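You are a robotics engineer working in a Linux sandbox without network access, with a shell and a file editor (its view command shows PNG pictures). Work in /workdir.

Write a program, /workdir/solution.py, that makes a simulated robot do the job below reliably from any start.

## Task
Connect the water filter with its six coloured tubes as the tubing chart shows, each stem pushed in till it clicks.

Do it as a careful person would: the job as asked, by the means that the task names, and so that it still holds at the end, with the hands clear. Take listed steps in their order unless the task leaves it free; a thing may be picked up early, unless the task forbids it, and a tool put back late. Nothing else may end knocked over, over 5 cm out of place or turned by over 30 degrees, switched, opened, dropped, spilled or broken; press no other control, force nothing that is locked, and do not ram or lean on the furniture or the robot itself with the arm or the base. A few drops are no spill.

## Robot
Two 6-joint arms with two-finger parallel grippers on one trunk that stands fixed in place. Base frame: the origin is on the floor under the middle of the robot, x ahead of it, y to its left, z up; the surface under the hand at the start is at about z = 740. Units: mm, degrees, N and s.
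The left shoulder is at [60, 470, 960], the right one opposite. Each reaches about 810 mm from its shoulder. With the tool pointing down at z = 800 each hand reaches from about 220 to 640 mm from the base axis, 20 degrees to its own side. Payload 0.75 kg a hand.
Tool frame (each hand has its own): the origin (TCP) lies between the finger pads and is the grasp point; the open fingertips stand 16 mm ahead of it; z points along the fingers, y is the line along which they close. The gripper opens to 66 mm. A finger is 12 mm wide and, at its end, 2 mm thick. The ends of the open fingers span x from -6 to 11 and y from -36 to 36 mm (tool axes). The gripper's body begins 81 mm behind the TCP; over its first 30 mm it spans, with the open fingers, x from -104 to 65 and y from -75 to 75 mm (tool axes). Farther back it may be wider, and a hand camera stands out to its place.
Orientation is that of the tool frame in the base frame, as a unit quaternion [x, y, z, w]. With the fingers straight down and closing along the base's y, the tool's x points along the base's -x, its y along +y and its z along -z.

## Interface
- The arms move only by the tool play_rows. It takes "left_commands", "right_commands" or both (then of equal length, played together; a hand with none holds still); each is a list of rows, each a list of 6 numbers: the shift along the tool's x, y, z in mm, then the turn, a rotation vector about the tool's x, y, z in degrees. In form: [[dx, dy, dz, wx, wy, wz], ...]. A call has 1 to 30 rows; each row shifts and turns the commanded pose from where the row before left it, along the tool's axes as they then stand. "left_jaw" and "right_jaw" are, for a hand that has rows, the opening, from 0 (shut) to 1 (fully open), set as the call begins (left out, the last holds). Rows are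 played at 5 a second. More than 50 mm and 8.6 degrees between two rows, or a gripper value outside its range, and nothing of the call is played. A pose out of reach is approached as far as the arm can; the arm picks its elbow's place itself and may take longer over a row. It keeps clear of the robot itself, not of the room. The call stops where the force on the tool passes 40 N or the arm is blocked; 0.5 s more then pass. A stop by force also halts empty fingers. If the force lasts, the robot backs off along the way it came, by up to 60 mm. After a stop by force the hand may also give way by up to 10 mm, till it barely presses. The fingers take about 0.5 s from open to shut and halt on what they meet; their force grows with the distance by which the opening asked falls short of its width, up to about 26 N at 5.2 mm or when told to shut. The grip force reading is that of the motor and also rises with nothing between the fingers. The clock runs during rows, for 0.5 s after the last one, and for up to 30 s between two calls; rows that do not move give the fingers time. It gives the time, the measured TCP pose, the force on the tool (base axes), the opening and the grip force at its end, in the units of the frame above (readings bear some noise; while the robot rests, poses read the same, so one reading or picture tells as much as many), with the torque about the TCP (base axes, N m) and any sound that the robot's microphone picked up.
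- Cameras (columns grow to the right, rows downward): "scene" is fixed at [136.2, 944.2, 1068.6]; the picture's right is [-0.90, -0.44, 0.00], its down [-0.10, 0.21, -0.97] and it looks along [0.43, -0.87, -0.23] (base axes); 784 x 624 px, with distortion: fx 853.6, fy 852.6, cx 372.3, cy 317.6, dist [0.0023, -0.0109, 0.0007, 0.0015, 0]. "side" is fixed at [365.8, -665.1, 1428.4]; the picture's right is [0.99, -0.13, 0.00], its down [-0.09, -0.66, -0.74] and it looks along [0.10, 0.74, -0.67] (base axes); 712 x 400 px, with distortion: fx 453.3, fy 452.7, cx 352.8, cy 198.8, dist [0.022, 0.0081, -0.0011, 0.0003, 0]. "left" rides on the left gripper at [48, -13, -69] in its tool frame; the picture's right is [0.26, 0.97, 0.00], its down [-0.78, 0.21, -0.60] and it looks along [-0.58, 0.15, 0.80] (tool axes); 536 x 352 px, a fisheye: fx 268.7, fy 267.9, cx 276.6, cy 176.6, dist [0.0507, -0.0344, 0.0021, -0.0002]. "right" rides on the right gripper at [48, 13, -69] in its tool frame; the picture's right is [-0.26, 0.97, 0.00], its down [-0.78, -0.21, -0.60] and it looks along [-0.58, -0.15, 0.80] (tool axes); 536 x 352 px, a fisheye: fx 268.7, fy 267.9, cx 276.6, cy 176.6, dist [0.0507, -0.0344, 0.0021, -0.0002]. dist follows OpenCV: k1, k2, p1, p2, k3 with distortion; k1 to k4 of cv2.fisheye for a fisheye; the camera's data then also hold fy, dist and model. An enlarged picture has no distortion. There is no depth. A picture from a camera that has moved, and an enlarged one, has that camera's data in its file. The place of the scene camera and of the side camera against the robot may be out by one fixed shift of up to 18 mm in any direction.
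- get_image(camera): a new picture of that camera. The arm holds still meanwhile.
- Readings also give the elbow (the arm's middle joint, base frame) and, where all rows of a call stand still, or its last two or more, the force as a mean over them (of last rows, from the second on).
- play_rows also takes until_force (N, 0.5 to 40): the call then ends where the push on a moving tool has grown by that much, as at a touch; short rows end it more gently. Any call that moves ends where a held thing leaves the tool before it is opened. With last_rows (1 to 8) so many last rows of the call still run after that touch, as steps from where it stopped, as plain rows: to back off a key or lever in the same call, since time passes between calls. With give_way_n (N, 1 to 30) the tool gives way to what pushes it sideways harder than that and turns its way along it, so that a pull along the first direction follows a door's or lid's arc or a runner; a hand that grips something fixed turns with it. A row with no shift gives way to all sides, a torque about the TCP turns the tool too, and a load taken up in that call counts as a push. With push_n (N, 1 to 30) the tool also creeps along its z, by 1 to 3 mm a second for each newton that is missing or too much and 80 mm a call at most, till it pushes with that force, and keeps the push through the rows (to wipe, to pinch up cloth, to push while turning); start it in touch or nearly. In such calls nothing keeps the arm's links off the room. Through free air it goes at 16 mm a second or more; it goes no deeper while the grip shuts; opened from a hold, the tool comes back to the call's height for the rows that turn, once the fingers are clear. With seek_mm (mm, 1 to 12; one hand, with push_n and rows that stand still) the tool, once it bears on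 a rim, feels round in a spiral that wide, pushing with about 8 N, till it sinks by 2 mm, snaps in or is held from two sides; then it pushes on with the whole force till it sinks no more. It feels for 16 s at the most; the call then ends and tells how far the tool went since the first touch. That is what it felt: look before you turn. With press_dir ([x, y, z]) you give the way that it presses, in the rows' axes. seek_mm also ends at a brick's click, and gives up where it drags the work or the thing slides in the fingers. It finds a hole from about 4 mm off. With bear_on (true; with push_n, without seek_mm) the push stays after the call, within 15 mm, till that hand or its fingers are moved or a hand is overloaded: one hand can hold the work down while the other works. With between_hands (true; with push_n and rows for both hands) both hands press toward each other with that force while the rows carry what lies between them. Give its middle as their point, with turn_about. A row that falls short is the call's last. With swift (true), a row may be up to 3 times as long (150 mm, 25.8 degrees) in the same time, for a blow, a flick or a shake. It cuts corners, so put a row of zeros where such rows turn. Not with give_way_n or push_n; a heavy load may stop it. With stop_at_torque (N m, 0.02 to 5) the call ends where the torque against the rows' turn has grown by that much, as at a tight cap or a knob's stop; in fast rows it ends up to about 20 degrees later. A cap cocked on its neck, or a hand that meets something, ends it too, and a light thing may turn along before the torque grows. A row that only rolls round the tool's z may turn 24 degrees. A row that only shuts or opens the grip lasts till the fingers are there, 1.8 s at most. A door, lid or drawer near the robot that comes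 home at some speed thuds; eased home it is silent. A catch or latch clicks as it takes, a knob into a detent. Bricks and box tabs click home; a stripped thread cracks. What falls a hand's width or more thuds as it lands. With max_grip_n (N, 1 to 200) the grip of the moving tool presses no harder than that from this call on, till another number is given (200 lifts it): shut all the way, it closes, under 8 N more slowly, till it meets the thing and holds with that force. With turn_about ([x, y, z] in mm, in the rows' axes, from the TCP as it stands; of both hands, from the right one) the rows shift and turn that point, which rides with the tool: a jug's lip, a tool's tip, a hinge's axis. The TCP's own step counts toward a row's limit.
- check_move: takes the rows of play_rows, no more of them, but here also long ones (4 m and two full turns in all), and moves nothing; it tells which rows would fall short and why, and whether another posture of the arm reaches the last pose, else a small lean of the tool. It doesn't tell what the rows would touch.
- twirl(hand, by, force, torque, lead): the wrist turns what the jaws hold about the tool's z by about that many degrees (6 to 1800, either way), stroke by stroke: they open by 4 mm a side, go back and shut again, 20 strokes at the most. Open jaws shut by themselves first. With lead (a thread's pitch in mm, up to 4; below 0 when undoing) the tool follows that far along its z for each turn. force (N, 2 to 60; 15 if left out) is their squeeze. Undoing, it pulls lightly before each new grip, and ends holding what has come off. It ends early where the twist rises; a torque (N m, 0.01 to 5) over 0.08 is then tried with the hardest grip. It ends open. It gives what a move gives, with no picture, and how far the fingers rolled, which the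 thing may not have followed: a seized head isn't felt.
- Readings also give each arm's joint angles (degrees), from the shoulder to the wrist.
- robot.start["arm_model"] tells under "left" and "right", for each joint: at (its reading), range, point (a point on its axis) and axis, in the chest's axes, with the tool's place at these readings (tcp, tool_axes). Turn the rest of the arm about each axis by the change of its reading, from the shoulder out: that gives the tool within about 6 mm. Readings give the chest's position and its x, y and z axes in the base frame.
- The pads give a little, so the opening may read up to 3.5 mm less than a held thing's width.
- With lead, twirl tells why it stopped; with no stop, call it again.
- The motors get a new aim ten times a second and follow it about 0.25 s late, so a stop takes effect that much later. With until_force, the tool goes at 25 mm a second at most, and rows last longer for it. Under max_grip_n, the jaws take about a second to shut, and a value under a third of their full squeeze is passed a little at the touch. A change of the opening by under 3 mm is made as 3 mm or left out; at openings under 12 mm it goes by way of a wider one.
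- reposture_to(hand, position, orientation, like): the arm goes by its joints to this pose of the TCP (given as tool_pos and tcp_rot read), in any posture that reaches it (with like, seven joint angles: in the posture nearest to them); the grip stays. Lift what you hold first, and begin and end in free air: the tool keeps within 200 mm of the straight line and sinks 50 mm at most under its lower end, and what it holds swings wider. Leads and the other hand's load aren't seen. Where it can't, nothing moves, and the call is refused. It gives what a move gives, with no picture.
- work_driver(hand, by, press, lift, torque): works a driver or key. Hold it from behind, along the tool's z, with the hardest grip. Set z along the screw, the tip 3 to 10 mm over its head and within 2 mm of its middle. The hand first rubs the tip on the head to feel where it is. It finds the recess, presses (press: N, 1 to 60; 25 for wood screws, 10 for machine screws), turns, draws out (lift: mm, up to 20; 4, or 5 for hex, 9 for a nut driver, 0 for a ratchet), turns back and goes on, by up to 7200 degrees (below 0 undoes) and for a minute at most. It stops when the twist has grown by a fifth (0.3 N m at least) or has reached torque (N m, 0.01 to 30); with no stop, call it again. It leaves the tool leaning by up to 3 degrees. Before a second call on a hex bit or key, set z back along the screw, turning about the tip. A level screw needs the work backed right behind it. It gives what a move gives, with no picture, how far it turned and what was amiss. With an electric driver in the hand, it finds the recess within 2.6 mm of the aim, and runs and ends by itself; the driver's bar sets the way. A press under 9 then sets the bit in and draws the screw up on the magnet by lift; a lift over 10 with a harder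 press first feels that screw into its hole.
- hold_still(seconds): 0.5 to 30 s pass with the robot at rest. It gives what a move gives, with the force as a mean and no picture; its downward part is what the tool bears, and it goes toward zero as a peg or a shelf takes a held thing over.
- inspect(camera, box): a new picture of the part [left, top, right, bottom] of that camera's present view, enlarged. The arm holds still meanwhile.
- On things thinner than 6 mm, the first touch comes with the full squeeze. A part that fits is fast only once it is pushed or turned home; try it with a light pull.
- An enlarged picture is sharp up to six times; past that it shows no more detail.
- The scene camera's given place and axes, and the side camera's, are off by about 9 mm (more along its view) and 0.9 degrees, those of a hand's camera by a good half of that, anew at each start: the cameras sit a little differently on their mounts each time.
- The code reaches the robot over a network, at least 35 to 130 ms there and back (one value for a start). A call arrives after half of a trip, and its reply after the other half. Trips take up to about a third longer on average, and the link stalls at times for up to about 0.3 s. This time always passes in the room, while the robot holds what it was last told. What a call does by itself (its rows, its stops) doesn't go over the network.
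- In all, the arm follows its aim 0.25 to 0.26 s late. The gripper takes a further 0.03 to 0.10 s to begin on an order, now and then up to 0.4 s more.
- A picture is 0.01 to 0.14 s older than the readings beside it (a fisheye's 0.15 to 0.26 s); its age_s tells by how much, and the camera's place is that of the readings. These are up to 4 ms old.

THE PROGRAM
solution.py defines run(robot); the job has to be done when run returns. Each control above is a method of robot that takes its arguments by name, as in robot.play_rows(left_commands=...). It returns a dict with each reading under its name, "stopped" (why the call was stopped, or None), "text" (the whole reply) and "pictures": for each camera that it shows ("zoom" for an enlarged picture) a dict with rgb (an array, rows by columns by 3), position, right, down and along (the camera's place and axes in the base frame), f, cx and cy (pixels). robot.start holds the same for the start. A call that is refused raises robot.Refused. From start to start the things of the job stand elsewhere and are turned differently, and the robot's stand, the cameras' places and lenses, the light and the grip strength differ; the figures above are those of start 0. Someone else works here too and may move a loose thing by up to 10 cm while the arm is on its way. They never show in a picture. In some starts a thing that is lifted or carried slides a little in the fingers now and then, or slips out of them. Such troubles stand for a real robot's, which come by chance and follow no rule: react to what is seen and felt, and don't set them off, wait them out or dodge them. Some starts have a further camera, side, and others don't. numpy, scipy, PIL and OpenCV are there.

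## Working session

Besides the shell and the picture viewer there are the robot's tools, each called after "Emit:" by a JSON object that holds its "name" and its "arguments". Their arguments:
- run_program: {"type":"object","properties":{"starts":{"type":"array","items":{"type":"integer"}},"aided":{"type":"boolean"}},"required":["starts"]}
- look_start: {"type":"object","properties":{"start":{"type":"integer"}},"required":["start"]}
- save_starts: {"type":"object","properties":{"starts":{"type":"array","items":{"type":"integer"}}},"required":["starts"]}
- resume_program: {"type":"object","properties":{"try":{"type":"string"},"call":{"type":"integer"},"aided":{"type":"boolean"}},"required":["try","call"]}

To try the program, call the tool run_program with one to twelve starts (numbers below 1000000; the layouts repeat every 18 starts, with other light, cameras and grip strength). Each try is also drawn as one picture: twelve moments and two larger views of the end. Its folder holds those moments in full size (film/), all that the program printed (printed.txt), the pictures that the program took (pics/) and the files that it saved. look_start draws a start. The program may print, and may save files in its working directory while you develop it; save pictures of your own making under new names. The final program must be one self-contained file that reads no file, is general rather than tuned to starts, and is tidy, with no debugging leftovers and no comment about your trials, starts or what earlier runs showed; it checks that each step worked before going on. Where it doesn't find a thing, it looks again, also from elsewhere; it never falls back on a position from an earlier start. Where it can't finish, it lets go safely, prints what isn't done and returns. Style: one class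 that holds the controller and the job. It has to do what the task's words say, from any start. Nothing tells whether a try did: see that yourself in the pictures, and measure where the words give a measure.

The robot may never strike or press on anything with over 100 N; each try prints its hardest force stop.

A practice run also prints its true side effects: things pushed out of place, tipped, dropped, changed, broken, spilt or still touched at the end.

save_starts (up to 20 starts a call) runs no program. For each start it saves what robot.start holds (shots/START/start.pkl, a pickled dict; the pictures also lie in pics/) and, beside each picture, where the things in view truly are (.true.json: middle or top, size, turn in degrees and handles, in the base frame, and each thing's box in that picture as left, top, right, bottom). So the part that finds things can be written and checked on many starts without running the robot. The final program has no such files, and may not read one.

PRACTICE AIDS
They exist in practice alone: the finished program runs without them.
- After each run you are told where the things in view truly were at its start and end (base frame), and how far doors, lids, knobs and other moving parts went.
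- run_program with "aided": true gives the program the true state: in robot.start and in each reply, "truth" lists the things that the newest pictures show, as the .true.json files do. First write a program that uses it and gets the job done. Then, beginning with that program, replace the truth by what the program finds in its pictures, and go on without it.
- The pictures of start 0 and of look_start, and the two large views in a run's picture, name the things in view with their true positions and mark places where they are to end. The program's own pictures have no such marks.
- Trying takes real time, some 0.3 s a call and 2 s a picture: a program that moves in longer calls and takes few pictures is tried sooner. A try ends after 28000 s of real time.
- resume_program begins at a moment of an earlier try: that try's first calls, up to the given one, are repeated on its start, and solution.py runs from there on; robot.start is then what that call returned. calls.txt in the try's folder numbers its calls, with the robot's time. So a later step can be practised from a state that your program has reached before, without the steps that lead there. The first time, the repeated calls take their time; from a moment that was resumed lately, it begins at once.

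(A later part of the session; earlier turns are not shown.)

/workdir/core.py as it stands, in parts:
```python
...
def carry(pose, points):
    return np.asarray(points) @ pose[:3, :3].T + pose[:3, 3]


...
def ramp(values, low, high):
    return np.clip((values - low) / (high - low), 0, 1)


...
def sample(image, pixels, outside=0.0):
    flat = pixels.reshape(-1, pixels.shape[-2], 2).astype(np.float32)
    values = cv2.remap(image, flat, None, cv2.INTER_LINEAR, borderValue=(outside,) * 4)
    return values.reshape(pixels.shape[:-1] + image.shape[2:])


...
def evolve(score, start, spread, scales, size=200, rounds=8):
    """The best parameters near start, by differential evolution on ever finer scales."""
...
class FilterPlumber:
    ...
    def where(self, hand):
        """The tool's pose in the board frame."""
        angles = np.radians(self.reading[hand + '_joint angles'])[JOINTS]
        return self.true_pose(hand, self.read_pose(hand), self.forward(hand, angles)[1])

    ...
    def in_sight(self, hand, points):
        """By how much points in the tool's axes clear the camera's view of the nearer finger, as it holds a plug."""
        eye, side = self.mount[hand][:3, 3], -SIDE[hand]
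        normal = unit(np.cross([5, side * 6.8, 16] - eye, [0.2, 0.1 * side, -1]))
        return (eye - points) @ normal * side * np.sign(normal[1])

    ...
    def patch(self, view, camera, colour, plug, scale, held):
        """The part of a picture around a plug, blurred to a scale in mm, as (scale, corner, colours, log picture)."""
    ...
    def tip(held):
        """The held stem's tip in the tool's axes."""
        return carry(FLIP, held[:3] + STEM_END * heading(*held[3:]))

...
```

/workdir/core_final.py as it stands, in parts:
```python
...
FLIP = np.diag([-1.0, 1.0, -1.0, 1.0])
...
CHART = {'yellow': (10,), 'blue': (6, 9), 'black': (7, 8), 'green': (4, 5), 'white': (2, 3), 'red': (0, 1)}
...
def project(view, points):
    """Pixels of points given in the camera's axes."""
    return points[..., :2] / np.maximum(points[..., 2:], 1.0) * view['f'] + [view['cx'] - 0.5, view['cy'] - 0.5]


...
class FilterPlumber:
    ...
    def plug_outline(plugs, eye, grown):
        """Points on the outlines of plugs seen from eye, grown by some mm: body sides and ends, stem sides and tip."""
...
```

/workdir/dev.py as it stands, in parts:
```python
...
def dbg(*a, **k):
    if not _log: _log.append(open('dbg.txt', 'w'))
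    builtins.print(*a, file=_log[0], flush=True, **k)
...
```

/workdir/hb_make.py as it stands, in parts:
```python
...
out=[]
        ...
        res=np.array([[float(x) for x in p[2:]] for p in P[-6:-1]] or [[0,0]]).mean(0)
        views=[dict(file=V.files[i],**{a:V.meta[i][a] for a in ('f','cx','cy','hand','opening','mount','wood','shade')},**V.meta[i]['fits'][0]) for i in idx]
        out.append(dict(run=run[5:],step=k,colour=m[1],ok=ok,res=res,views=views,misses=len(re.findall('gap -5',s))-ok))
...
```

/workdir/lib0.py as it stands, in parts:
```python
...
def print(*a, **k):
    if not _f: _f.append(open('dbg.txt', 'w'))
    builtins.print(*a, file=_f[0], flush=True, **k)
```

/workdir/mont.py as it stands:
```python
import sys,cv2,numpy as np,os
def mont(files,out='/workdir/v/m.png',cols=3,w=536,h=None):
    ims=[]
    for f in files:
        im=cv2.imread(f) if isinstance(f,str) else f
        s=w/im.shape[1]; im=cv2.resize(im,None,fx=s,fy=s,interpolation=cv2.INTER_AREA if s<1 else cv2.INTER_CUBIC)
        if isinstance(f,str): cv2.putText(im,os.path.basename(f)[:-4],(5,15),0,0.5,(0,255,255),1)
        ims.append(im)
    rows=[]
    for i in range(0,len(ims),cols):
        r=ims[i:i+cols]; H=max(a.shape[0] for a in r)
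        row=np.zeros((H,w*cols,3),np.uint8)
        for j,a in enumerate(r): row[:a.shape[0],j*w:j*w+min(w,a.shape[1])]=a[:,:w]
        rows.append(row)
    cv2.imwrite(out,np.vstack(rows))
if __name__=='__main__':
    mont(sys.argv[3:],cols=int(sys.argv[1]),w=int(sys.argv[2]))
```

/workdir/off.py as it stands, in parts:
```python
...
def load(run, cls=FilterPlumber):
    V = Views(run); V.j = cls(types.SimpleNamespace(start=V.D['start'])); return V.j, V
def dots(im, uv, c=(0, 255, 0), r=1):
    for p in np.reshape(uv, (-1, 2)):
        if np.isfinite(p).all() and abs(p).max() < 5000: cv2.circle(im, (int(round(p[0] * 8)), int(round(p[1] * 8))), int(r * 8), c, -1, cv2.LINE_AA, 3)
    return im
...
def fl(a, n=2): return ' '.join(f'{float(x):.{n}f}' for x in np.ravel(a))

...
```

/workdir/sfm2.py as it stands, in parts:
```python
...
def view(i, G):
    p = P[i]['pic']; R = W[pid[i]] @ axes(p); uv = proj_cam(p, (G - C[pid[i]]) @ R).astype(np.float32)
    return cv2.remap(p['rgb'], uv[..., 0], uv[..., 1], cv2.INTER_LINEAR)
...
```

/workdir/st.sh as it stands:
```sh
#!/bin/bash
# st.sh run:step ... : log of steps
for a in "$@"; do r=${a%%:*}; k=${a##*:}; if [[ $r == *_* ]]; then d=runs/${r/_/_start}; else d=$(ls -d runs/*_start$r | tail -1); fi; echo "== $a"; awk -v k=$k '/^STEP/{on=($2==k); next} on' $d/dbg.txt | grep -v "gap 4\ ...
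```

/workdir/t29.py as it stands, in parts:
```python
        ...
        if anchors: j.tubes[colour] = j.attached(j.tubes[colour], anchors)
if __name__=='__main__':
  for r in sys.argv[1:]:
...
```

```bash
cd /workdir && cp core_final.py solution.py && cat > hb_view.py <<'EOF'
from off import *
import sys
G=pickle.load(open('hb.pkl','rb'))
def mk(g,v,j):
    d=dict(v); d['rgb']=cv2.imread(v['file'])[...,::-1].copy(); d['log']=np.log(d['rgb'].astype(np.float32)+8); d['light']=d['log'].mean(2)
    for c in CHART: d.pop(c,None)
    j.mount[v['hand']]=v['mount']; j.wood[v['hand']]=v['wood']; return d
_,V=load('runs/048_start36006'); j=V.j
def draw(v,d,plugs,size=330):
    im=(255*(d['rgb'][...,::-1]/255.)**0.6).astype(np.uint8).copy()
    cam=FLIP@v['mount']; eye=cam[:3,3]
    for p,c in zip(plugs,[(0,0,255),(0,255,0),(255,0,0)]):
        o=np.concatenate(j.plug_outline(p[None],eye,0),1)[0]
        dots(im,project(d,(o-eye)@cam[:3,:3]),c,2.5)
    return cv2.resize(im,(size,size),interpolation=cv2.INTER_AREA)
if __name__=='__main__':
    W=[g for g in G if g['colour']=='white' and len(g['views'])>1]
    W.sort(key=lambda g:g['views'][1]['fit'])
    ims=[]
    for g in W[:15]:
        v=g['views'][1]; d=mk(g,v,j); im=draw(v,d,[v['plug']])
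        cv2.putText(im,f"{g['run'][:3]}/{g['run'][9:]}:{g['step']} {v['fit']:.2f} {g['ok']}",(3,14),0,.45,(0,255,255),1); ims.append(im)
        print(g['run'],g['step'],v['hand'],fl(v['fit']),fl(v['plug']),g['ok'],g['res'],d['rgb'].shape)
    cv2.imwrite('v/m.png',np.vstack([np.hstack(ims[i:i+5]) for i in (0,5,10)]))
EOF
python3 hb_view.py
```

```text
048_start36006 23 left 0.11 1.54 -0.25 -11.70 -0.03 -0.39 True [ 0.34 -0.7 ] (536, 536, 3)
048_start36006 15 left 0.11 1.53 -0.18 -11.27 -0.04 -0.40 False [0. 0.] (536, 536, 3)
048_start36006 17 left 0.12 -0.54 -0.35 -11.34 -0.02 -0.34 False [0. 0.] (536, 536, 3)
048_start36006 19 left 0.12 -0.34 -0.25 -12.65 -0.02 -0.35 False [0. 0.] (536, 536, 3)
048_start36006 13 left 0.13 0.54 -0.29 -13.45 -0.05 -0.31 False [0. 0.] (536, 536, 3)
048_start36006 21 left 0.15 0.33 -0.52 -12.74 -0.04 -0.28 False [0. 0.] (536, 536, 3)
045_start48 14 left 0.19 0.90 -0.17 -15.35 -0.02 -0.32 True [-1.36 -2.28] (536, 536, 3)
044_start48 13 left 0.20 0.56 -0.23 -11.40 -0.03 -0.29 True [-1.94 -1.94] (536, 536, 3)
036_start57 11 left 0.24 2.39 -0.28 -12.21 0.03 -0.35 True [ 0.46 -1.96] (536, 536, 3)
044_start1011 12 left 0.24 1.53 -0.47 -12.57 -0.02 -0.23 False [0. 0.] (536, 536, 3)
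035_start47 11 left 0.25 1.31 -0.17 -13.26 0.02 -0.32 True [-0.16 -0.76] (536, 536, 3)
037_start71 13 left 0.25 1.42 -0.08 -10.82 0.00 -0.34 True [-0.66  0.24] (536, 536, 3)
036_start68 11 left 0.25 4.69 -0.21 -9.68 0.01 -0.37 False [-0.14 -0.62] (536, 536, 3)
044_start65 13 left 0.26 1.96 -0.26 -11.49 0.00 -0.30 True [-0.16  0.28] (536, 536, 3)
036_start57 12 left 0.26 1.37 -0.20 -11.59 0.02 -0.34 True [ 0.3  -2.16] (536, 536, 3)
```

View /workdir/v/m.png

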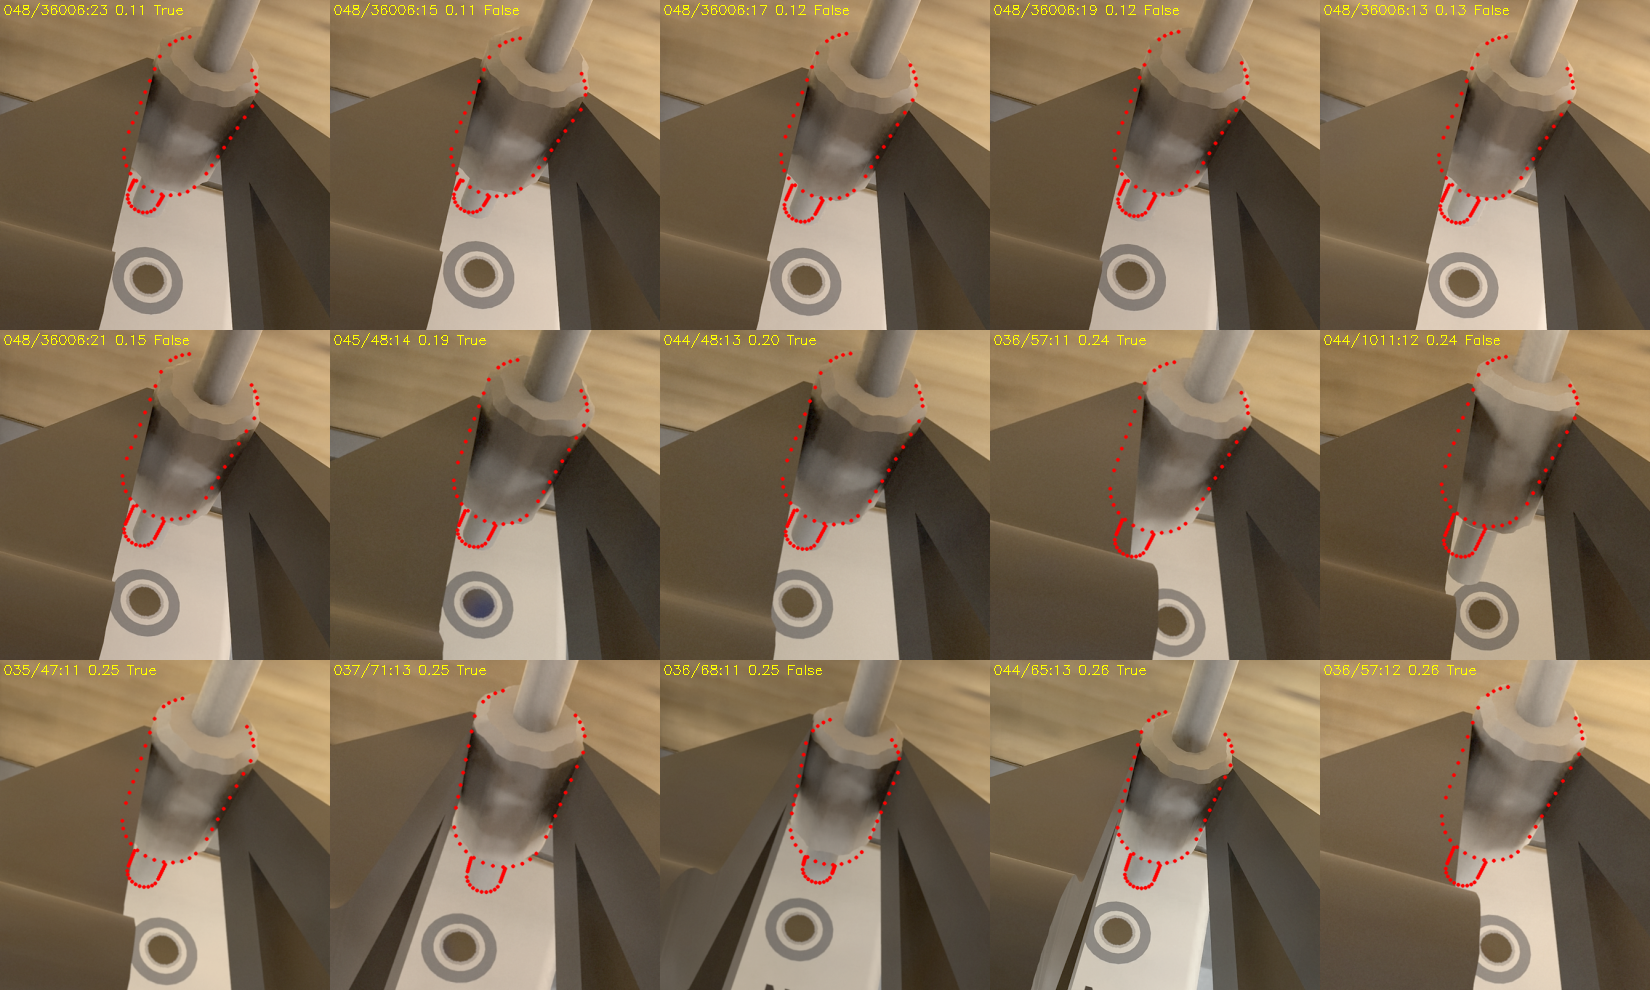

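```bash
cd /workdir && sed -i "s/('f','cx','cy','hand','opening','mount','wood','shade')/('f','cx','cy','hand','opening','mount','wood','shade','read')/" hb_make.py && python3 hb_make.py && cat > hb_test.py <<'EOF'
from hb_view import *
from multiprocessing import Pool
cv2.setNumThreads(1)
def fit(self, view, colour, start, spread, o):
    camera=FLIP@view['mount']; eye=camera[:3,3]
    shares, scales = o.get('shares',(0.25, 0.15, 0.2, 0.2, 0.2)), o.get('scales',(1.6, 0.7, 0.2))
    outline = self.plug_outline(start[None], eye, 0)
    sizes = [part.shape[1] for part in outline]
    weights, on_stem = np.repeat(np.divide(shares, sizes), sizes), np.repeat([False] * 3 + [True] * 2, sizes)
    if not o.get('each'):
        weights = weights * (self.in_sight(view['hand'], carry(FLIP, np.concatenate(outline, 1)[0])) > o.get('clear',0))
    patches = {scale: self.patch(view, camera, colour, start, scale, True) for scale in scales}
    def score(plugs, scale):
        width, corner, kinds, log = patches[scale]
        rims = [np.concatenate(self.plug_outline(plugs, eye, grown), 1) for grown in (-width, width)]
        inner, outer = (project(view, (rim - eye) @ camera[:3, :3]) - corner for rim in rims)
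        within, without = sample(kinds, inner), sample(kinds, outer)
        step = sample(log, inner) - sample(log, outer)
        step = abs(step.mean(-1)) + 2 * abs(step[..., 2] - step[..., 0])
        edge = step / (step + o.get('k',0.25))
        if o.get('plain') and colour=='white':
            val=edge
        else:
            within=np.maximum(within,o.get('floor',0))
            body = within[..., 0] * (edge + 1 - without[..., 0]) / 2
            stem = within[..., 1] * edge * (1 if colour == 'white' else 1 - without[..., 0])
            val=np.where(on_stem, stem, body)
        if o.get('each'):
            seen=ramp(self.in_sight(view['hand'], carry(FLIP, rims[1])), *o['each'])
            val=val*seen+o.get('neutral',0.3)*(1-seen)
        return val @ weights / weights.sum() - o.get('prior',0.004) * (((plugs - start) / spread) ** 2).sum(1)
    return evolve(score, start, spread, scales, size=100)
def one(a):
    g,o=a; out=[]; 
    held=g['views'][0]['start']
    for k,v in enumerate(g['views'][:4]):
        d=mk(g,v,j); 
        p,f=fit(j,d,g['colour'],held*[1,0,1,0,1] if k else v['start'],v['spread'],o)
        out.append((p,f))
        held=p if (k or f>o.get('first',0.33)) else v['start']
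    return out
def report(name,W,R):
    f=[r[1][1] for r in R]; res=[]; rep=[]
    for g,r in zip(W,R):
        if g['ok'] and len(g['views'])<=4 and g['misses']==0:
            v=g['views'][-1]; d=v['read'][:3,:3]@(j.tip(r[-1][0])-j.tip(v['plug'])); res.append(np.r_[d[0],g['res']+d[1:]])
        rep.append(j.tip(r[1][0])-j.tip(r[0][0]))
    res=np.array(res); rep=np.array(rep)
    print(f'{name:60s} fit',fl(np.percentile(f,[0,5,50,90])),'| res mean',fl(res.mean(0)),'std',fl(res.std(0)),'| rep',fl(np.percentile(abs(rep),90,axis=0)),'>2.5:',(np.linalg.norm(rep,axis=1)>2.5).sum(),len(res),flush=True)
if __name__=='__main__':
    W=[g for g in G if g['colour']==sys.argv[1] and len(g['views'])>1]
    with Pool(2) as P:
        for o in eval(sys.argv[2]):
            R=P.map(one,[(g,o) for g in W]); report(str(o),W,R); pickle.dump((W,R),open('hb_last.pkl','wb'))
EOF
time python3 hb_test.py white "[{}, dict(plain=1,k=.1), dict(plain=1,k=.1,each=(0.3,1.0),neutral=.5), dict(floor=.7,k=.15,each=(0.3,1.0),neutral=.4)]"
```

```text
yellow 49 ok 49 first 43 fit [0.31 0.35 0.42 0.49] res [ 0.05 -0.51] [0.24 0.59]
blue 105 ok 95 first 74 fit [0.22 0.32 0.44 0.55] res [ 0.26 -0.93] [0.52 0.69]
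black 101 ok 98 first 77 fit [0.29 0.35 0.41 0.48] res [ 0.17 -0.91] [0.48 0.67]
green 99 ok 98 first 82 fit [0.28 0.36 0.43 0.49] res [-0.21 -0.99] [0.49 0.52]
white 106 ok 98 first 85 fit [0.12 0.25 0.32 0.37] res [ 0.01 -0.85] [0.37 0.69]
red 102 ok 98 first 93 fit [0.39 0.43 0.48 0.55] res [ 0.   -0.85] [0.25 0.49]
{}                                                           fit 0.11 0.16 0.32 0.37 | res mean 0.00 0.01 -0.88 std 0.00 0.38 0.61 | rep 0.99 0.67 1.51 >2.5: 5 85
{'plain': 1, 'k': 0.1}                                       fit 0.46 0.61 0.71 0.74 | res mean -0.53 -0.05 -0.62 std 0.66 0.29 1.09 | rep 0.50 0.42 0.82 >2.5: 1 85
{'plain': 1, 'k': 0.1, 'each': (0.3, 1.0), 'neutral': 0.5}   fit 0.51 0.58 0.66 0.70 | res mean -0.49 0.00 -0.61 std 0.78 0.32 0.85 | rep 0.51 0.41 1.02 >2.5: 1 85
{'floor': 0.7, 'k': 0.15, 'each': (0.3, 1.0), 'neutral': 0.4} fit 0.37 0.42 0.49 0.53 | res mean -0.60 0.02 -0.45 std 0.66 0.30 0.59 | rep 0.45 0.30 0.78 >2.5: 0 85
real	1m13.549s
user	2m3.494s
sys	0m7.976s
```

```bash
cd /workdir && cat > hb_show.py <<'EOF'
from hb_view import *
W,R=pickle.load(open('hb_last.pkl','rb'))
key=sys.argv[1]
def k(a):
    g,r=a
    if key=='old': return g['views'][1]['fit']
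    if key=='diff': return -np.linalg.norm(j.tip(r[1][0])-j.tip(g['views'][1]['plug']))
    if key=='rep': return -np.linalg.norm(j.tip(r[1][0])-j.tip(r[0][0]))
    return r[1][1]
ims=[]
for g,r in sorted(zip(W,R),key=k)[:12]:
    v=g['views'][1]; d=mk(g,v,j); im=draw(v,d,[v['plug'],r[1][0]],536)[40:440,130:536].copy()
    cv2.putText(im,f"{g['run'][:3]}/{g['run'][9:]}:{g['step']} {v['fit']:.2f} {r[1][1]:.2f} {g['ok']}",(3,14),0,.5,(0,255,255),1); ims.append(im)
    print(g['run'],g['step'],v['hand'],fl(v['plug']),'|',fl(r[1][0]),'|',fl(j.tip(r[1][0])-j.tip(v['plug'])),g['ok'],g['res'])
cv2.imwrite('v/m.png',np.vstack([np.hstack(ims[i:i+4]) for i in (0,4,8)]))
EOF
python3 hb_show.py old
```

```text
048_start36006 23 left 1.54 -0.25 -11.70 -0.03 -0.39 | 0.52 0.07 -12.36 0.00 -0.31 | 0.21 1.10 -1.55 True [ 0.34 -0.7 ]
048_start36006 15 left 1.53 -0.18 -11.27 -0.04 -0.40 | 0.15 0.17 -11.34 -0.00 -0.32 | 0.54 1.35 -2.13 False [0. 0.]
048_start36006 17 left -0.54 -0.35 -11.34 -0.02 -0.34 | -0.22 0.12 -11.75 0.00 -0.32 | -0.50 1.12 -0.09 False [0. 0.]
048_start36006 19 left -0.34 -0.25 -12.65 -0.02 -0.35 | -1.39 0.12 -11.69 -0.00 -0.32 | 0.69 0.75 -1.97 False [0. 0.]
048_start36006 13 left 0.54 -0.29 -13.45 -0.05 -0.31 | 0.02 0.14 -12.87 -0.01 -0.30 | 0.37 1.45 -0.96 False [0. 0.]
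048_start36006 21 left 0.33 -0.52 -12.74 -0.04 -0.28 | 0.48 -0.04 -11.67 0.01 -0.31 | 0.08 1.91 -0.26 False [0. 0.]
045_start48 14 left 0.90 -0.17 -15.35 -0.02 -0.32 | 0.32 0.24 -14.80 0.03 -0.31 | 0.49 1.66 -0.85 True [-1.36 -2.28]
044_start48 13 left 0.56 -0.23 -11.40 -0.03 -0.29 | 0.44 0.41 -11.58 0.01 -0.27 | -0.00 1.73 -0.21 True [-1.94 -1.94]
036_start57 11 left 2.39 -0.28 -12.21 0.03 -0.35 | 1.81 -0.02 -11.84 0.00 -0.31 | 0.20 -0.31 -1.47 True [ 0.46 -1.96]
044_start1011 12 left 1.53 -0.47 -12.57 -0.02 -0.23 | 1.16 -0.10 -11.76 0.03 -0.11 | -0.16 1.68 -3.92 False [0. 0.]
035_start47 11 left 1.31 -0.17 -13.26 0.02 -0.32 | 0.25 -0.04 -12.57 0.00 -0.31 | 0.93 -0.30 -1.09 True [-0.16 -0.76]
037_start71 13 left 1.42 -0.08 -10.82 0.00 -0.34 | 1.29 -0.08 -11.95 -0.00 -0.30 | -0.18 -0.06 0.21 True [-0.66  0.24]
```

View /workdir/v/m.png

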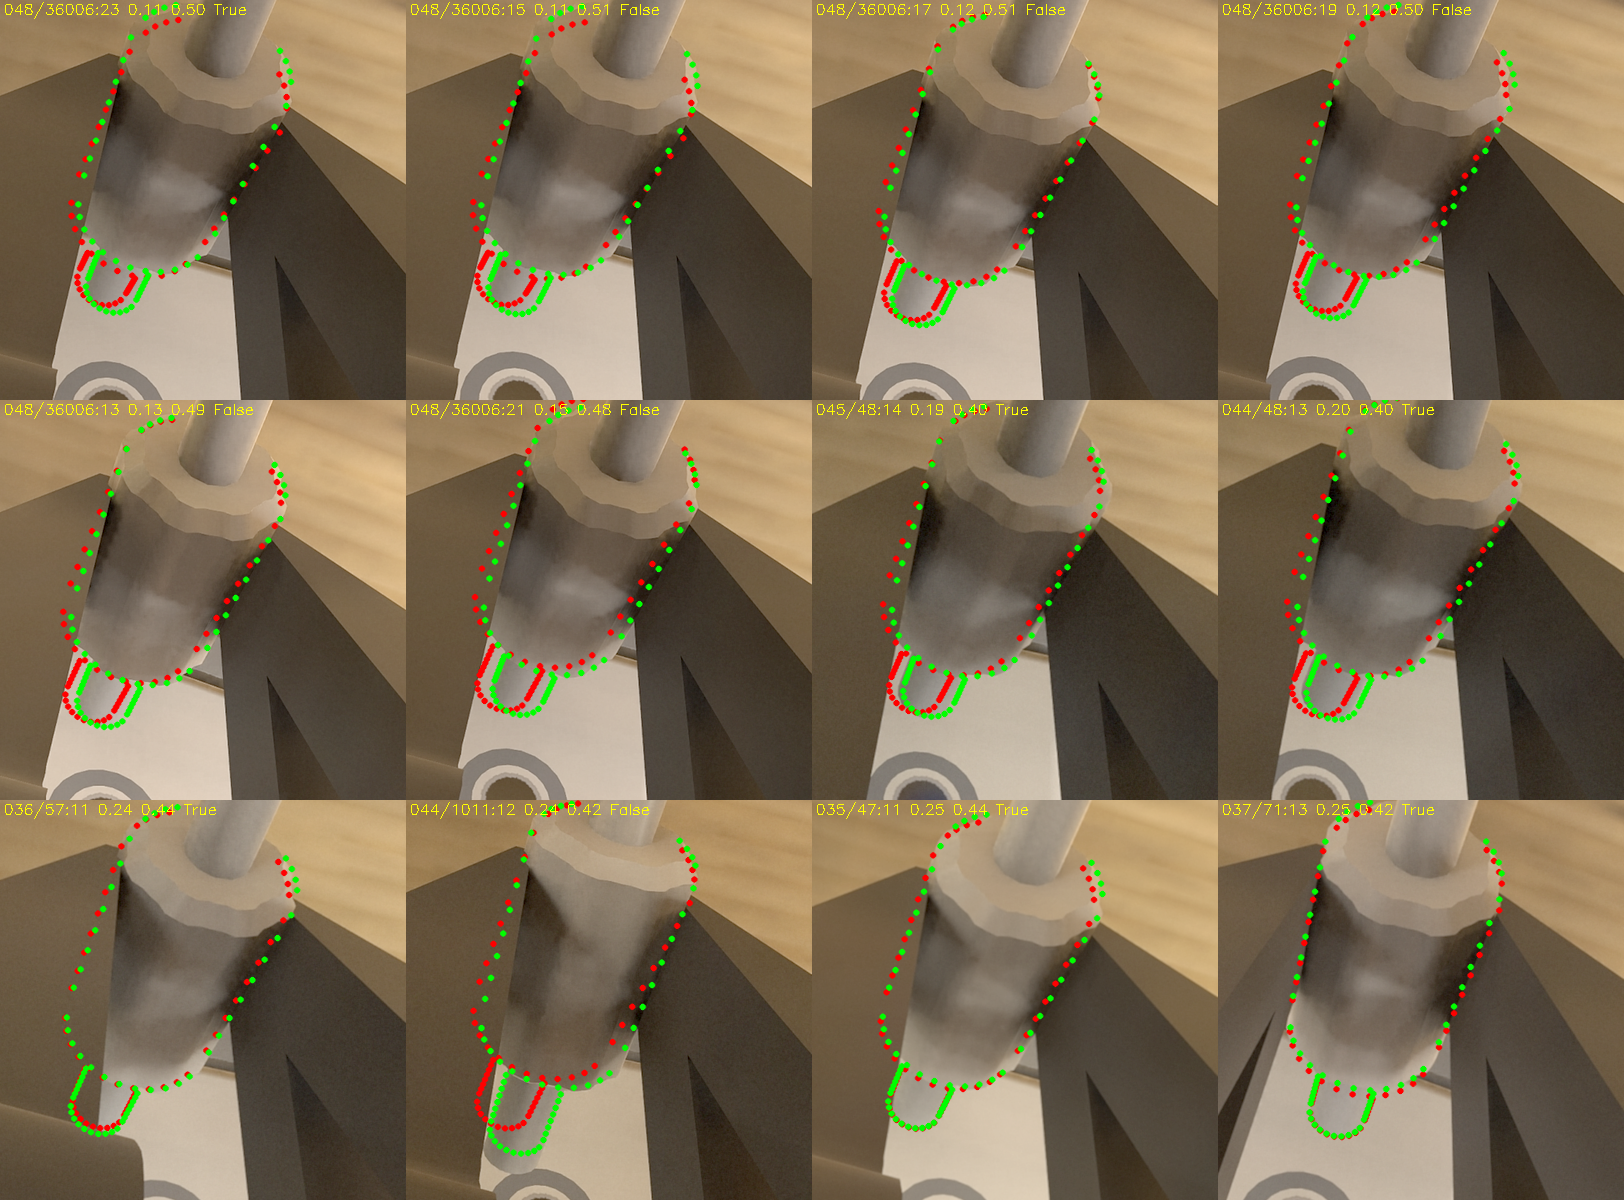

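```bash
cd /workdir && time python3 hb_test.py white "[dict(floor=.7,k=.15), dict(floor=.7,k=.15,clear=1.0), dict(floor=.7,k=.25,each=(0.3,1.0),neutral=.35)]"; for c in blue black green; do echo $c; python3 hb_test.py $c "[{}, dict(k=.15,each=(0.3,1.0),neutral=.4), dict(floor=.7,k=.15,each=(0.3,1.0),neutral=.4)]"; done
```

```text
{'floor': 0.7, 'k': 0.15}                                    fit 0.31 0.40 0.51 0.55 | res mean -0.63 -0.06 -0.49 std 0.67 0.29 0.95 | rep 0.60 0.57 0.87 >2.5: 1 85
{'floor': 0.7, 'k': 0.15, 'clear': 1.0}                      fit 0.38 0.42 0.51 0.56 | res mean -0.57 -0.03 -0.59 std 0.68 0.31 1.04 | rep 0.53 0.39 1.02 >2.5: 1 85
{'floor': 0.7, 'k': 0.25, 'each': (0.3, 1.0), 'neutral': 0.35} fit 0.28 0.35 0.42 0.45 | res mean -0.58 0.02 -0.49 std 0.66 0.31 0.59 | rep 0.50 0.39 0.78 >2.5: 2 85
blue
{}                                                           fit 0.12 0.27 0.44 0.55 | res mean 0.00 0.23 -0.99 std 0.00 0.52 0.65 | rep 0.74 0.66 1.28 >2.5: 5 74
{'k': 0.15, 'each': (0.3, 1.0), 'neutral': 0.4}              fit 0.18 0.34 0.48 0.57 | res mean 0.15 0.19 -1.07 std 0.87 0.52 0.71 | rep 0.84 0.47 1.29 >2.5: 3 74
{'floor': 0.7, 'k': 0.15, 'each': (0.3, 1.0), 'neutral': 0.4} fit 0.42 0.47 0.60 0.64 | res mean -0.60 0.12 -0.68 std 0.95 0.41 0.59 | rep 0.57 0.46 1.18 >2.5: 3 74
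black
{}                                                           fit 0.21 0.34 0.41 0.48 | res mean 0.00 0.19 -1.01 std 0.00 0.50 0.57 | rep 0.58 0.28 0.79 >2.5: 0 77
{'k': 0.15, 'each': (0.3, 1.0), 'neutral': 0.4}              fit 0.24 0.39 0.47 0.53 | res mean 0.08 0.22 -1.05 std 1.09 0.56 0.54 | rep 0.56 0.31 0.72 >2.5: 0 77
{'floor': 0.7, 'k': 0.15, 'each': (0.3, 1.0), 'neutral': 0.4} fit 0.47 0.49 0.56 0.61 | res mean -0.89 0.15 -0.48 std 1.00 0.41 0.48 | rep 0.41 0.28 0.71 >2.5: 1 77
green
{}                                                           fit 0.26 0.33 0.43 0.49 | res mean 0.00 -0.26 -1.05 std 0.00 0.48 0.49 | rep 0.40 0.41 0.84 >2.5: 1 82
{'k': 0.15, 'each': (0.3, 1.0), 'neutral': 0.4}              fit 0.32 0.41 0.48 0.53 | res mean 0.02 -0.24 -1.12 std 0.46 0.45 0.55 | rep 0.43 0.41 0.87 >2.5: 1 82
{'floor': 0.7, 'k': 0.15, 'each': (0.3, 1.0), 'neutral': 0.4} fit 0.44 0.48 0.55 0.59 | res mean -0.42 -0.15 -0.86 std 0.47 0.34 0.49 | rep 0.35 0.30 0.55 >2.5: 0 82
real	1m2.666s
user	1m32.972s
sys	0m6.025s
```

```bash
cd /workdir && cat e0.py | head -120; ./st.sh 045_start48:14 | cut -c1-200
```

```text
Exp = Dev
== 045_start48:14awk: fatal: cannot open file `runs/045_startstart48/dbg.txt' for reading: No such file or directory
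```

```bash
cd /workdir && cat dev.py | cut -c1-220; cat mk.sh; ./st.sh 045_48:14 | cut -c1-200
```

```text
# ======== development harness ========
import pickle, builtins, time, traceback, sys
def fl(a, n=1): return ' '.join(f'{float(x):.{n}f}' for x in np.ravel(a))
np.set_printoptions(precision=2, suppress=True, linewidth=220)
_log = []
def dbg(*a, **k):
    if not _log: _log.append(open('dbg.txt', 'w'))
    builtins.print(*a, file=_log[0], flush=True, **k)
class Proxy:
    def __init__(s, robot):
        s.robot = robot; s.start = robot.start; s.Refused = robot.Refused; s.n = 0; s.calls = []; s.truth = robot.start.get('truth')
    def __getattr__(s, name):
        f = getattr(s.robot, name)
        def g(**k):
            r = f(**k); s.n += 1
            if r.get('truth'): s.truth = r['truth']
            s.calls.append((name, k, {a: b for a, b in r.items() if a != 'pictures'}))
            return r
        return g
class Dev(FilterPlumber):
    def __init__(s, robot):
        s.views = []; s.moves = []; s.steps = []; s.hole = PORTS[0]; s.found = {}
        super().__init__(robot)
    def look(s, hand, *a, **k):
        v = super().look(hand, *a, **k); v['n'] = s.robot.n; v['tag'] = sys._getframe(1).f_code.co_name; v['truth'] = s.robot.truth; v['i'] = len(s.views)
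        v['cal'] = s.calibration[hand].copy(); v['mount'] = s.mount[hand].copy(); v['wood'] = s.wood.get(hand)
        s.views.append({k: x for k, x in v.items() if k in ('f','cx','cy','hand','read','opening','jacobian','n','tag','truth','i','cal','mount','wood','shade')})
        return v
    def fit_plug(s, views, cameras, colour, start, spread, held=False):
        p, f = super().fit_plug(views, cameras, colour, start, spread, held)
        s.views[views[-1]['i']].setdefault('fits', []).append(dict(camera=cameras[-1], colour=colour, start=start, spread=spread, held=held, plug=p.copy(), fit=f))
        if views[-1]['tag'] != 'survey': dbg(f"  v{views[-1]['i']} {'held' if held else views[-1]['tag']} {colour} {fl(p[:3])} {fl(np.degrees(p[3:]))} fit {f:.2f}" + (f' tip {fl(s.tip(p))} w {views[-1]["opening"]}' if he
        return p, f
    def see_hole(s, view, port):
        r = super().see_hole(view, port); s.views[view['i']]['hole'] = r
        dbg('    hole', None if r is None else fl(r - PORTS[port])); s.hole = PORTS[port] if r is None else r
        return r
    def find_fingers(s, h, v):
        m = s.mount[h][:3, 3].copy(); q = super().find_fingers(h, v); dbg('fingers', h, f'{q:.2f}', fl(s.mount[h][:3, 3] - m)); return q
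    def get_bearings(s, h):
        r = super().get_bearings(h)
        if r:
            m = s.calibrate(h); c = s.calibration[h]; dbg('cal', h, len(m), f'{np.median(m):.2f} {m.max():.2f}', fl(c[:3] + BOARD_GUESS), '|', fl(np.degrees(c[3:10])), '|', fl(c[10:13]), fl(np.degrees(c[13:])))
        return r
    def survey(s, *a):
        v = super().survey(*a); s.surveys.append(dict(views=[x['i'] for x in v], plugs=dict(s.plugs), tubes={c: p.astype(np.float16) for c, p in s.tubes.items()})); return v
    def next_step(s):
        before = set(s.seated); t = time.process_time(); s.surveys = []; r = super().next_step()
        s.steps.append(dict(s.surveys[-1], surveys=s.surveys, seated=before, setbacks=Counter(s.setbacks), n=s.robot.n,
                            step=r and (0, r[0].__name__, [tuple(a) if isinstance(a, Grip) else a for a in r[1]])))
        dbg(f'STEP {len(s.steps) - 1} views {s.surveys[0]["views"][0]}-{s.surveys[-1]["views"][-1]} call {s.robot.n} t {s.reading["t"]:.0f} cpu {time.process_time() - t:.0f} seated {sorted(s.seated)}' + (f' REOPENED {bef
        if r and r[0].__name__ == 'move':
            c, ends, piece, g, y = r[1]; dbg(f'MOVE {c} port {y} cost 0 at {fl(piece[:3], 0)} {np.degrees(piece[3]):.0f} grip {g.cost:.0f} {g.hand} {fl(g[2:], 0)}')
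        elif r:
            a = r[1]; g = a[3]; dbg(f'{r[0].__name__.upper()} {a[0]} port {a[2]} cost 0 at {fl(a[1][:3], 0)} {fl(np.degrees(a[1][3:]), 0)} grip {g.cost:.0f} {g.hand} {fl(g[2:], 0)}' + (f' -> {fl(a[4][:3, 3], 0)}' if len(
        s.save(); return r
    def pinch(s, colour, piece, grip):
        r = super().pinch(colour, piece, grip); dbg('  pinch', None if r is None else fl(r[:3] - piece[:3])); return r
    def connect(s, colour, plug, port, *a):
        s.hole = PORTS[port]; r = super().connect(colour, plug, port, *a); dbg('RESULT', colour, port, port in s.seated, 'call', s.robot.n); return r
    def grip(s, h, *a):
        w = super().grip(h, *a); dbg('  grip', w, 'call', s.robot.n); return w
    def trace(s, h, held, hole, gap, off=None):
        t = carry(s.where(h), s.tip(held)) - s.hole
        if off is not None: dbg(f'      push {gap:.0f} tip {fl(t)} grip {fl(off)} F {fl(s.reading.get(h + "_mean force", s.reading[h + "_force"]), 0)}', 'CLICK' * s.clicked)
        elif gap < 5: dbg(f'     gap {gap} tip {fl(t)} F {fl(s.reading[h + "_force"], 0)}')
    def go(s, h, goal, *a, **k):
        if s.angles_for(h, goal) is None: dbg('   UNREACHABLE', sys._getframe(1).f_code.co_name, h, fl(goal[:3, 3], 0))
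        r = super().go(h, goal, *a, **k); f = sys._getframe(1)
        if f.f_code.co_name == 'push_home': L = f.f_locals; s.trace(h, L['held'], None, L['force'], carry(s.where(h), GRIP_POINT) - L['line'])
        elif f.f_code.co_name == 'bring' and f.f_back.f_code.co_name == 'insert' and 'gap' in f.f_back.f_locals: L = f.f_back.f_locals; s.trace(h, L['held'], None, L['gap'])
        return r
    def play(s, h, goal, *a, **k):
        q0 = s.inverse(h, s.read_pose(h)); c0 = s.inverse(h, s.aim[h]); r = super().play(h, goal, *a, **k); who = sys._getframe(1).f_code.co_name
        s.moves.append((h, who, q0, c0, s.inverse(h, s.read_pose(h)), s.inverse(h, goal), r, s.robot.n, s.reading[h + '_force'], s.reading[h + '_gripper_width']))
        if not r: dbg('   STOP', s.robot.n, s.reading['stopped'])
        if 'thud' in s.reading['text']: dbg('   THUD', s.robot.n)
        return r
    def save(s):
        st = dict(s.robot.start); st['pictures'] = {k: {a: b for a, b in p.items() if a != 'rgb'} for k, p in st['pictures'].items()}
        pickle.dump(dict(start=st, views=s.views, calls=s.robot.calls, moves=s.moves, steps=s.steps), open('D.pkl', 'wb'))
def run(robot):
    d = Exp(Proxy(robot))
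    try: d.work()
    except Exception: dbg(traceback.format_exc()); builtins.print('EXC', traceback.format_exc()[-300:])
    d.save(); builtins.print('seated', len(d.seated), 'steps', len(d.steps))
#!/bin/bash
cd /workdir; cat src/[1-9]*.py > core.py; if [ $# -gt 0 ]; then cat core.py dev.py "$@" > solution.py; fi
== 045_48:14
CONNECT white port 3 cost 0 at -99 -23 11 -3 -2 grip 3 left 18 20 -2 26 0
  v214 take white -100.9 -24.4 7.0 -2.4 2.3 fit 0.47
  v215 take white -100.4 -23.9 6.4 -3.0 2.7 fit 0.43
  grip 14.5 call 857
  v216 held white -0.4 -0.4 -14.7 -1.7 -15.6 fit 0.29 tip -26.5 -1.2 22.3 w 14.5
  v217 held white 0.9 -0.2 -15.3 -1.2 -18.5 fit 0.19 tip -27.4 -0.7 24.2 w 14.5
    hole 0.0 -0.3 -0.4
  v218 held white 1.0 -0.2 -15.9 -0.7 -17.5 fit 0.20 tip -27.7 -0.6 24.3 w 14.5
    hole 0.0 -0.6 -0.5
  v219 held white 0.7 -0.2 -15.5 -1.4 -17.1 fit 0.22 tip -27.4 -0.8 23.7 w 14.5
    hole 0.0 -0.3 -1.0
    hole None
     gap -1 tip 0.8 -0.9 -1.2 F -13 6 2
     gap -5 tip 4.9 -1.2 -1.9 F -14 6 2
     gap -8 tip 6.1 -1.4 -2.1 F -16 5 2
      push 7 tip 13.1 -1.4 -2.4 grip 7.1 -0.1 -0.1 F -25 8 3 
      push 9 tip 14.2 -1.2 -2.4 grip 8.2 0.1 -0.0 F -31 9 4 
      push 12 tip 16.5 -1.5 -2.3 grip 10.5 -0.1 -0.1 F -30 7 2 
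      push 17 tip 18.6 -1.1 -2.2 grip 12.5 0.3 0.0 F -36 8 -1 CLICK
   STOP 887 stopped in row 2 (left hand): the force on the tool passed its limit at 40 N (the readings are from after the stop); the command
RESULT white 3 True call 892
```

```bash
cd /workdir && cat > hb_att.py <<'EOF'
from hb_test import *
import re
O=dict(floor=.7,k=.15,each=(0.3,1.0),neutral=.4)
A=[]
texts={}
for g in G:
    run='runs/'+g['run']
    if run not in texts: texts[run]=open(run+'/dbg.txt').read().split('STEP ')[1:]
    s=texts[run][g['step']]; n=-1; cur=None
    for line in s.splitlines():
        if re.search(r'v\d+ held',line): n+=1; cur=None
        m=re.search(r'gap (-?\d+) tip (\S+) (\S+) (\S+)',line)
        if m:
            if cur is None: cur=dict(g=g,n=n,gaps={},push=[]); A.append(cur)
            cur['gaps'][int(m[1])]=np.array([float(x) for x in m.groups()[1:]])
        m=re.search(r'push (\d+) tip (\S+) (\S+) (\S+)',line)
        if m and cur: cur['push'].append([float(x) for x in m.groups()]+['CLICK' in line])
def job(a):
    g=a['g']; v=g['views'][a['n']]; d=mk(g,v,j)
    p,f=fit(j,d,g['colour'],v['start'],v['spread'],O)
    return v['read'][:3,:3]@(j.tip(p)-j.tip(v['plug'])),f,p
if __name__=='__main__':
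    with Pool(2) as P: R=P.map(job,A)
    for a,r in zip(A,R): a['d'],a['f'],a['p']=r
    pickle.dump(A,open('hb_att.pkl','wb'))
    print(len(A))
EOF
time python3 hb_att.py; cat > hb_att2.py <<'EOF'
import pickle,numpy as np,cv2
np.set_printoptions(precision=2, suppress=True, linewidth=220)
A=pickle.load(open('hb_att.pkl','rb'))
A=[a for a in A if -1 in a['gaps'] and -5 in a['gaps']]
ok=np.array([bool(a['push']) and a['push'][-1][1]>12 for a in A]); d=np.array([a['d'] for a in A])
print(len(A),ok.sum(), 'd mean',d.mean(0),'std',d.std(0))
p=np.array([a['gaps'].get(4,a['gaps'][-1]) for a in A]); x5=np.array([a['gaps'][-5][0] for a in A]); x8=np.array([a['gaps'].get(-8,[np.nan])[0] for a in A])
pc=[2,10,25,50,75,90,98]
for name,dd in (('old',0*d),('new',d)):
    print(name,'miss x5',np.percentile((x5+dd[:,0])[~ok],pc),' ok x5',np.percentile((x5+dd[:,0])[ok],pc))
    print(name,'miss x8',np.nanpercentile((x8+dd[:,0])[~ok],pc),' ok x8',np.nanpercentile((x8+dd[:,0])[ok],pc))
    c=np.array([a['push'][-1][1]+e[0] for a,e in zip(A,dd) if a['push'] and a['push'][-1][4]]); print(name,'click depth',np.percentile(c,pc))
    for F in (7,12):
        c=np.array([q[1]+e[0] for a,e,o in zip(A,dd,ok) for q in a['push'] if o and q[0]==F]); print(name,'ok depth at',F,np.percentile(c,[0]+pc))
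    q=p+dd
    for ax in (1,2):
        edges=np.array([-9,-2,-1.5,-1,-.5,0,.5,1,1.5,2,9]); b=np.digitize(q[:,ax],edges)
        print(name,'yz'[ax-1],' '.join(f'[{edges[k-1]:.1f}:{ok[b==k].sum()}/{(b==k).sum()}]' for k in range(1,len(edges))))
im=np.full((600,1200,3),255,np.uint8)
for k,q in enumerate((p,p+d)):
    for r in (-3,-2,-1,0,1,2,3):
        cv2.line(im,(k*600,300+r*80),(k*600+600,300+r*80),(200,200,200) if r else (0,0,0)); cv2.line(im,(k*600+300+r*80,0),(k*600+300+r*80,600),(200,200,200) if r else (0,0,0))
    for (x,y,z),o in zip(q+np.random.rand(*q.shape)*.1-.05,ok): cv2.circle(im,(int(k*600+300-80*y),int(300-80*z)),3,(0,160,0) if o else (0,0,255),-1)
cv2.imwrite('v/m.png',im)
print('fit new',np.percentile([a['f'] for a in A],[0,1]+pc), 'miss',np.percentile([a['f'] for a,o in zip(A,ok) if not o],[0,1]+pc))
EOF
python3 hb_att2.py
```

```text
738
737 538 d mean [-0.3   0.01  0.22] std [0.5  0.3  0.55]
old miss x5 [-0.5   0.6   1.3   2.1   2.9   3.32  4.  ]  ok x5 [2.5 3.1 3.6 4.  4.4 4.7 5.1]
old miss x8 [2.3  2.43 2.7  3.35 4.28 5.07 5.43]  ok x8 [4.4 5.2 5.5 5.9 6.3 6.7 7.2]
old click depth [15.24 15.9  16.5  17.2  17.9  18.6  20.36]
old ok depth at 7 [ 7.5   8.97 10.3  11.3  12.5  13.6  15.15 16.56]
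old ok depth at 12 [ 9.3  11.05 12.2  13.   14.6  16.5  17.5  18.48]
old y [-9.0:0/0] [-2.0:2/4] [-1.5:14/21] [-1.0:61/85] [-0.5:167/210] [0.0:186/265] [0.5:82/118] [1.0:18/24] [1.5:6/6] [2.0:2/4]
old z [-9.0:1/2] [-2.0:2/3] [-1.5:7/12] [-1.0:27/38] [-0.5:101/143] [0.0:189/254] [0.5:134/178] [1.0:62/81] [1.5:14/19] [2.0:1/7]
new miss x5 [-1.23  0.5   1.14  1.87  2.43  3.    3.84]  ok x5 [1.82 2.73 3.19 3.79 4.23 4.53 4.99]
new miss x8 [1.41 1.96 2.35 2.86 3.82 4.67 5.31]  ok x8 [3.64 4.75 5.18 5.6  6.06 6.5  7.05]
new click depth [15.05 15.71 16.24 16.92 17.52 18.16 20.19]
new ok depth at 7 [ 7.23  8.52 10.12 11.09 12.09 13.25 14.71 16.26]
new ok depth at 12 [ 8.68 10.87 12.01 12.71 14.44 16.15 17.15 18.07]
new y [-9.0:0/1] [-2.0:6/10] [-1.5:20/31] [-1.0:80/101] [-0.5:163/210] [0.0:156/223] [0.5:84/114] [1.0:17/27] [1.5:10/14] [2.0:2/6]
new z [-9.0:1/3] [-2.0:0/1] [-1.5:5/10] [-1.0:32/46] [-0.5:92/128] [0.0:143/193] [0.5:153/190] [1.0:72/93] [1.5:31/44] [2.0:9/29]
fit new [0.35 0.38 0.41 0.46 0.51 0.56 0.6  0.63 0.66] miss [0.35 0.38 0.38 0.42 0.47 0.54 0.59 0.62 0.66]
real	0m58.871s
user	1m38.448s
sys	0m3.879s
```

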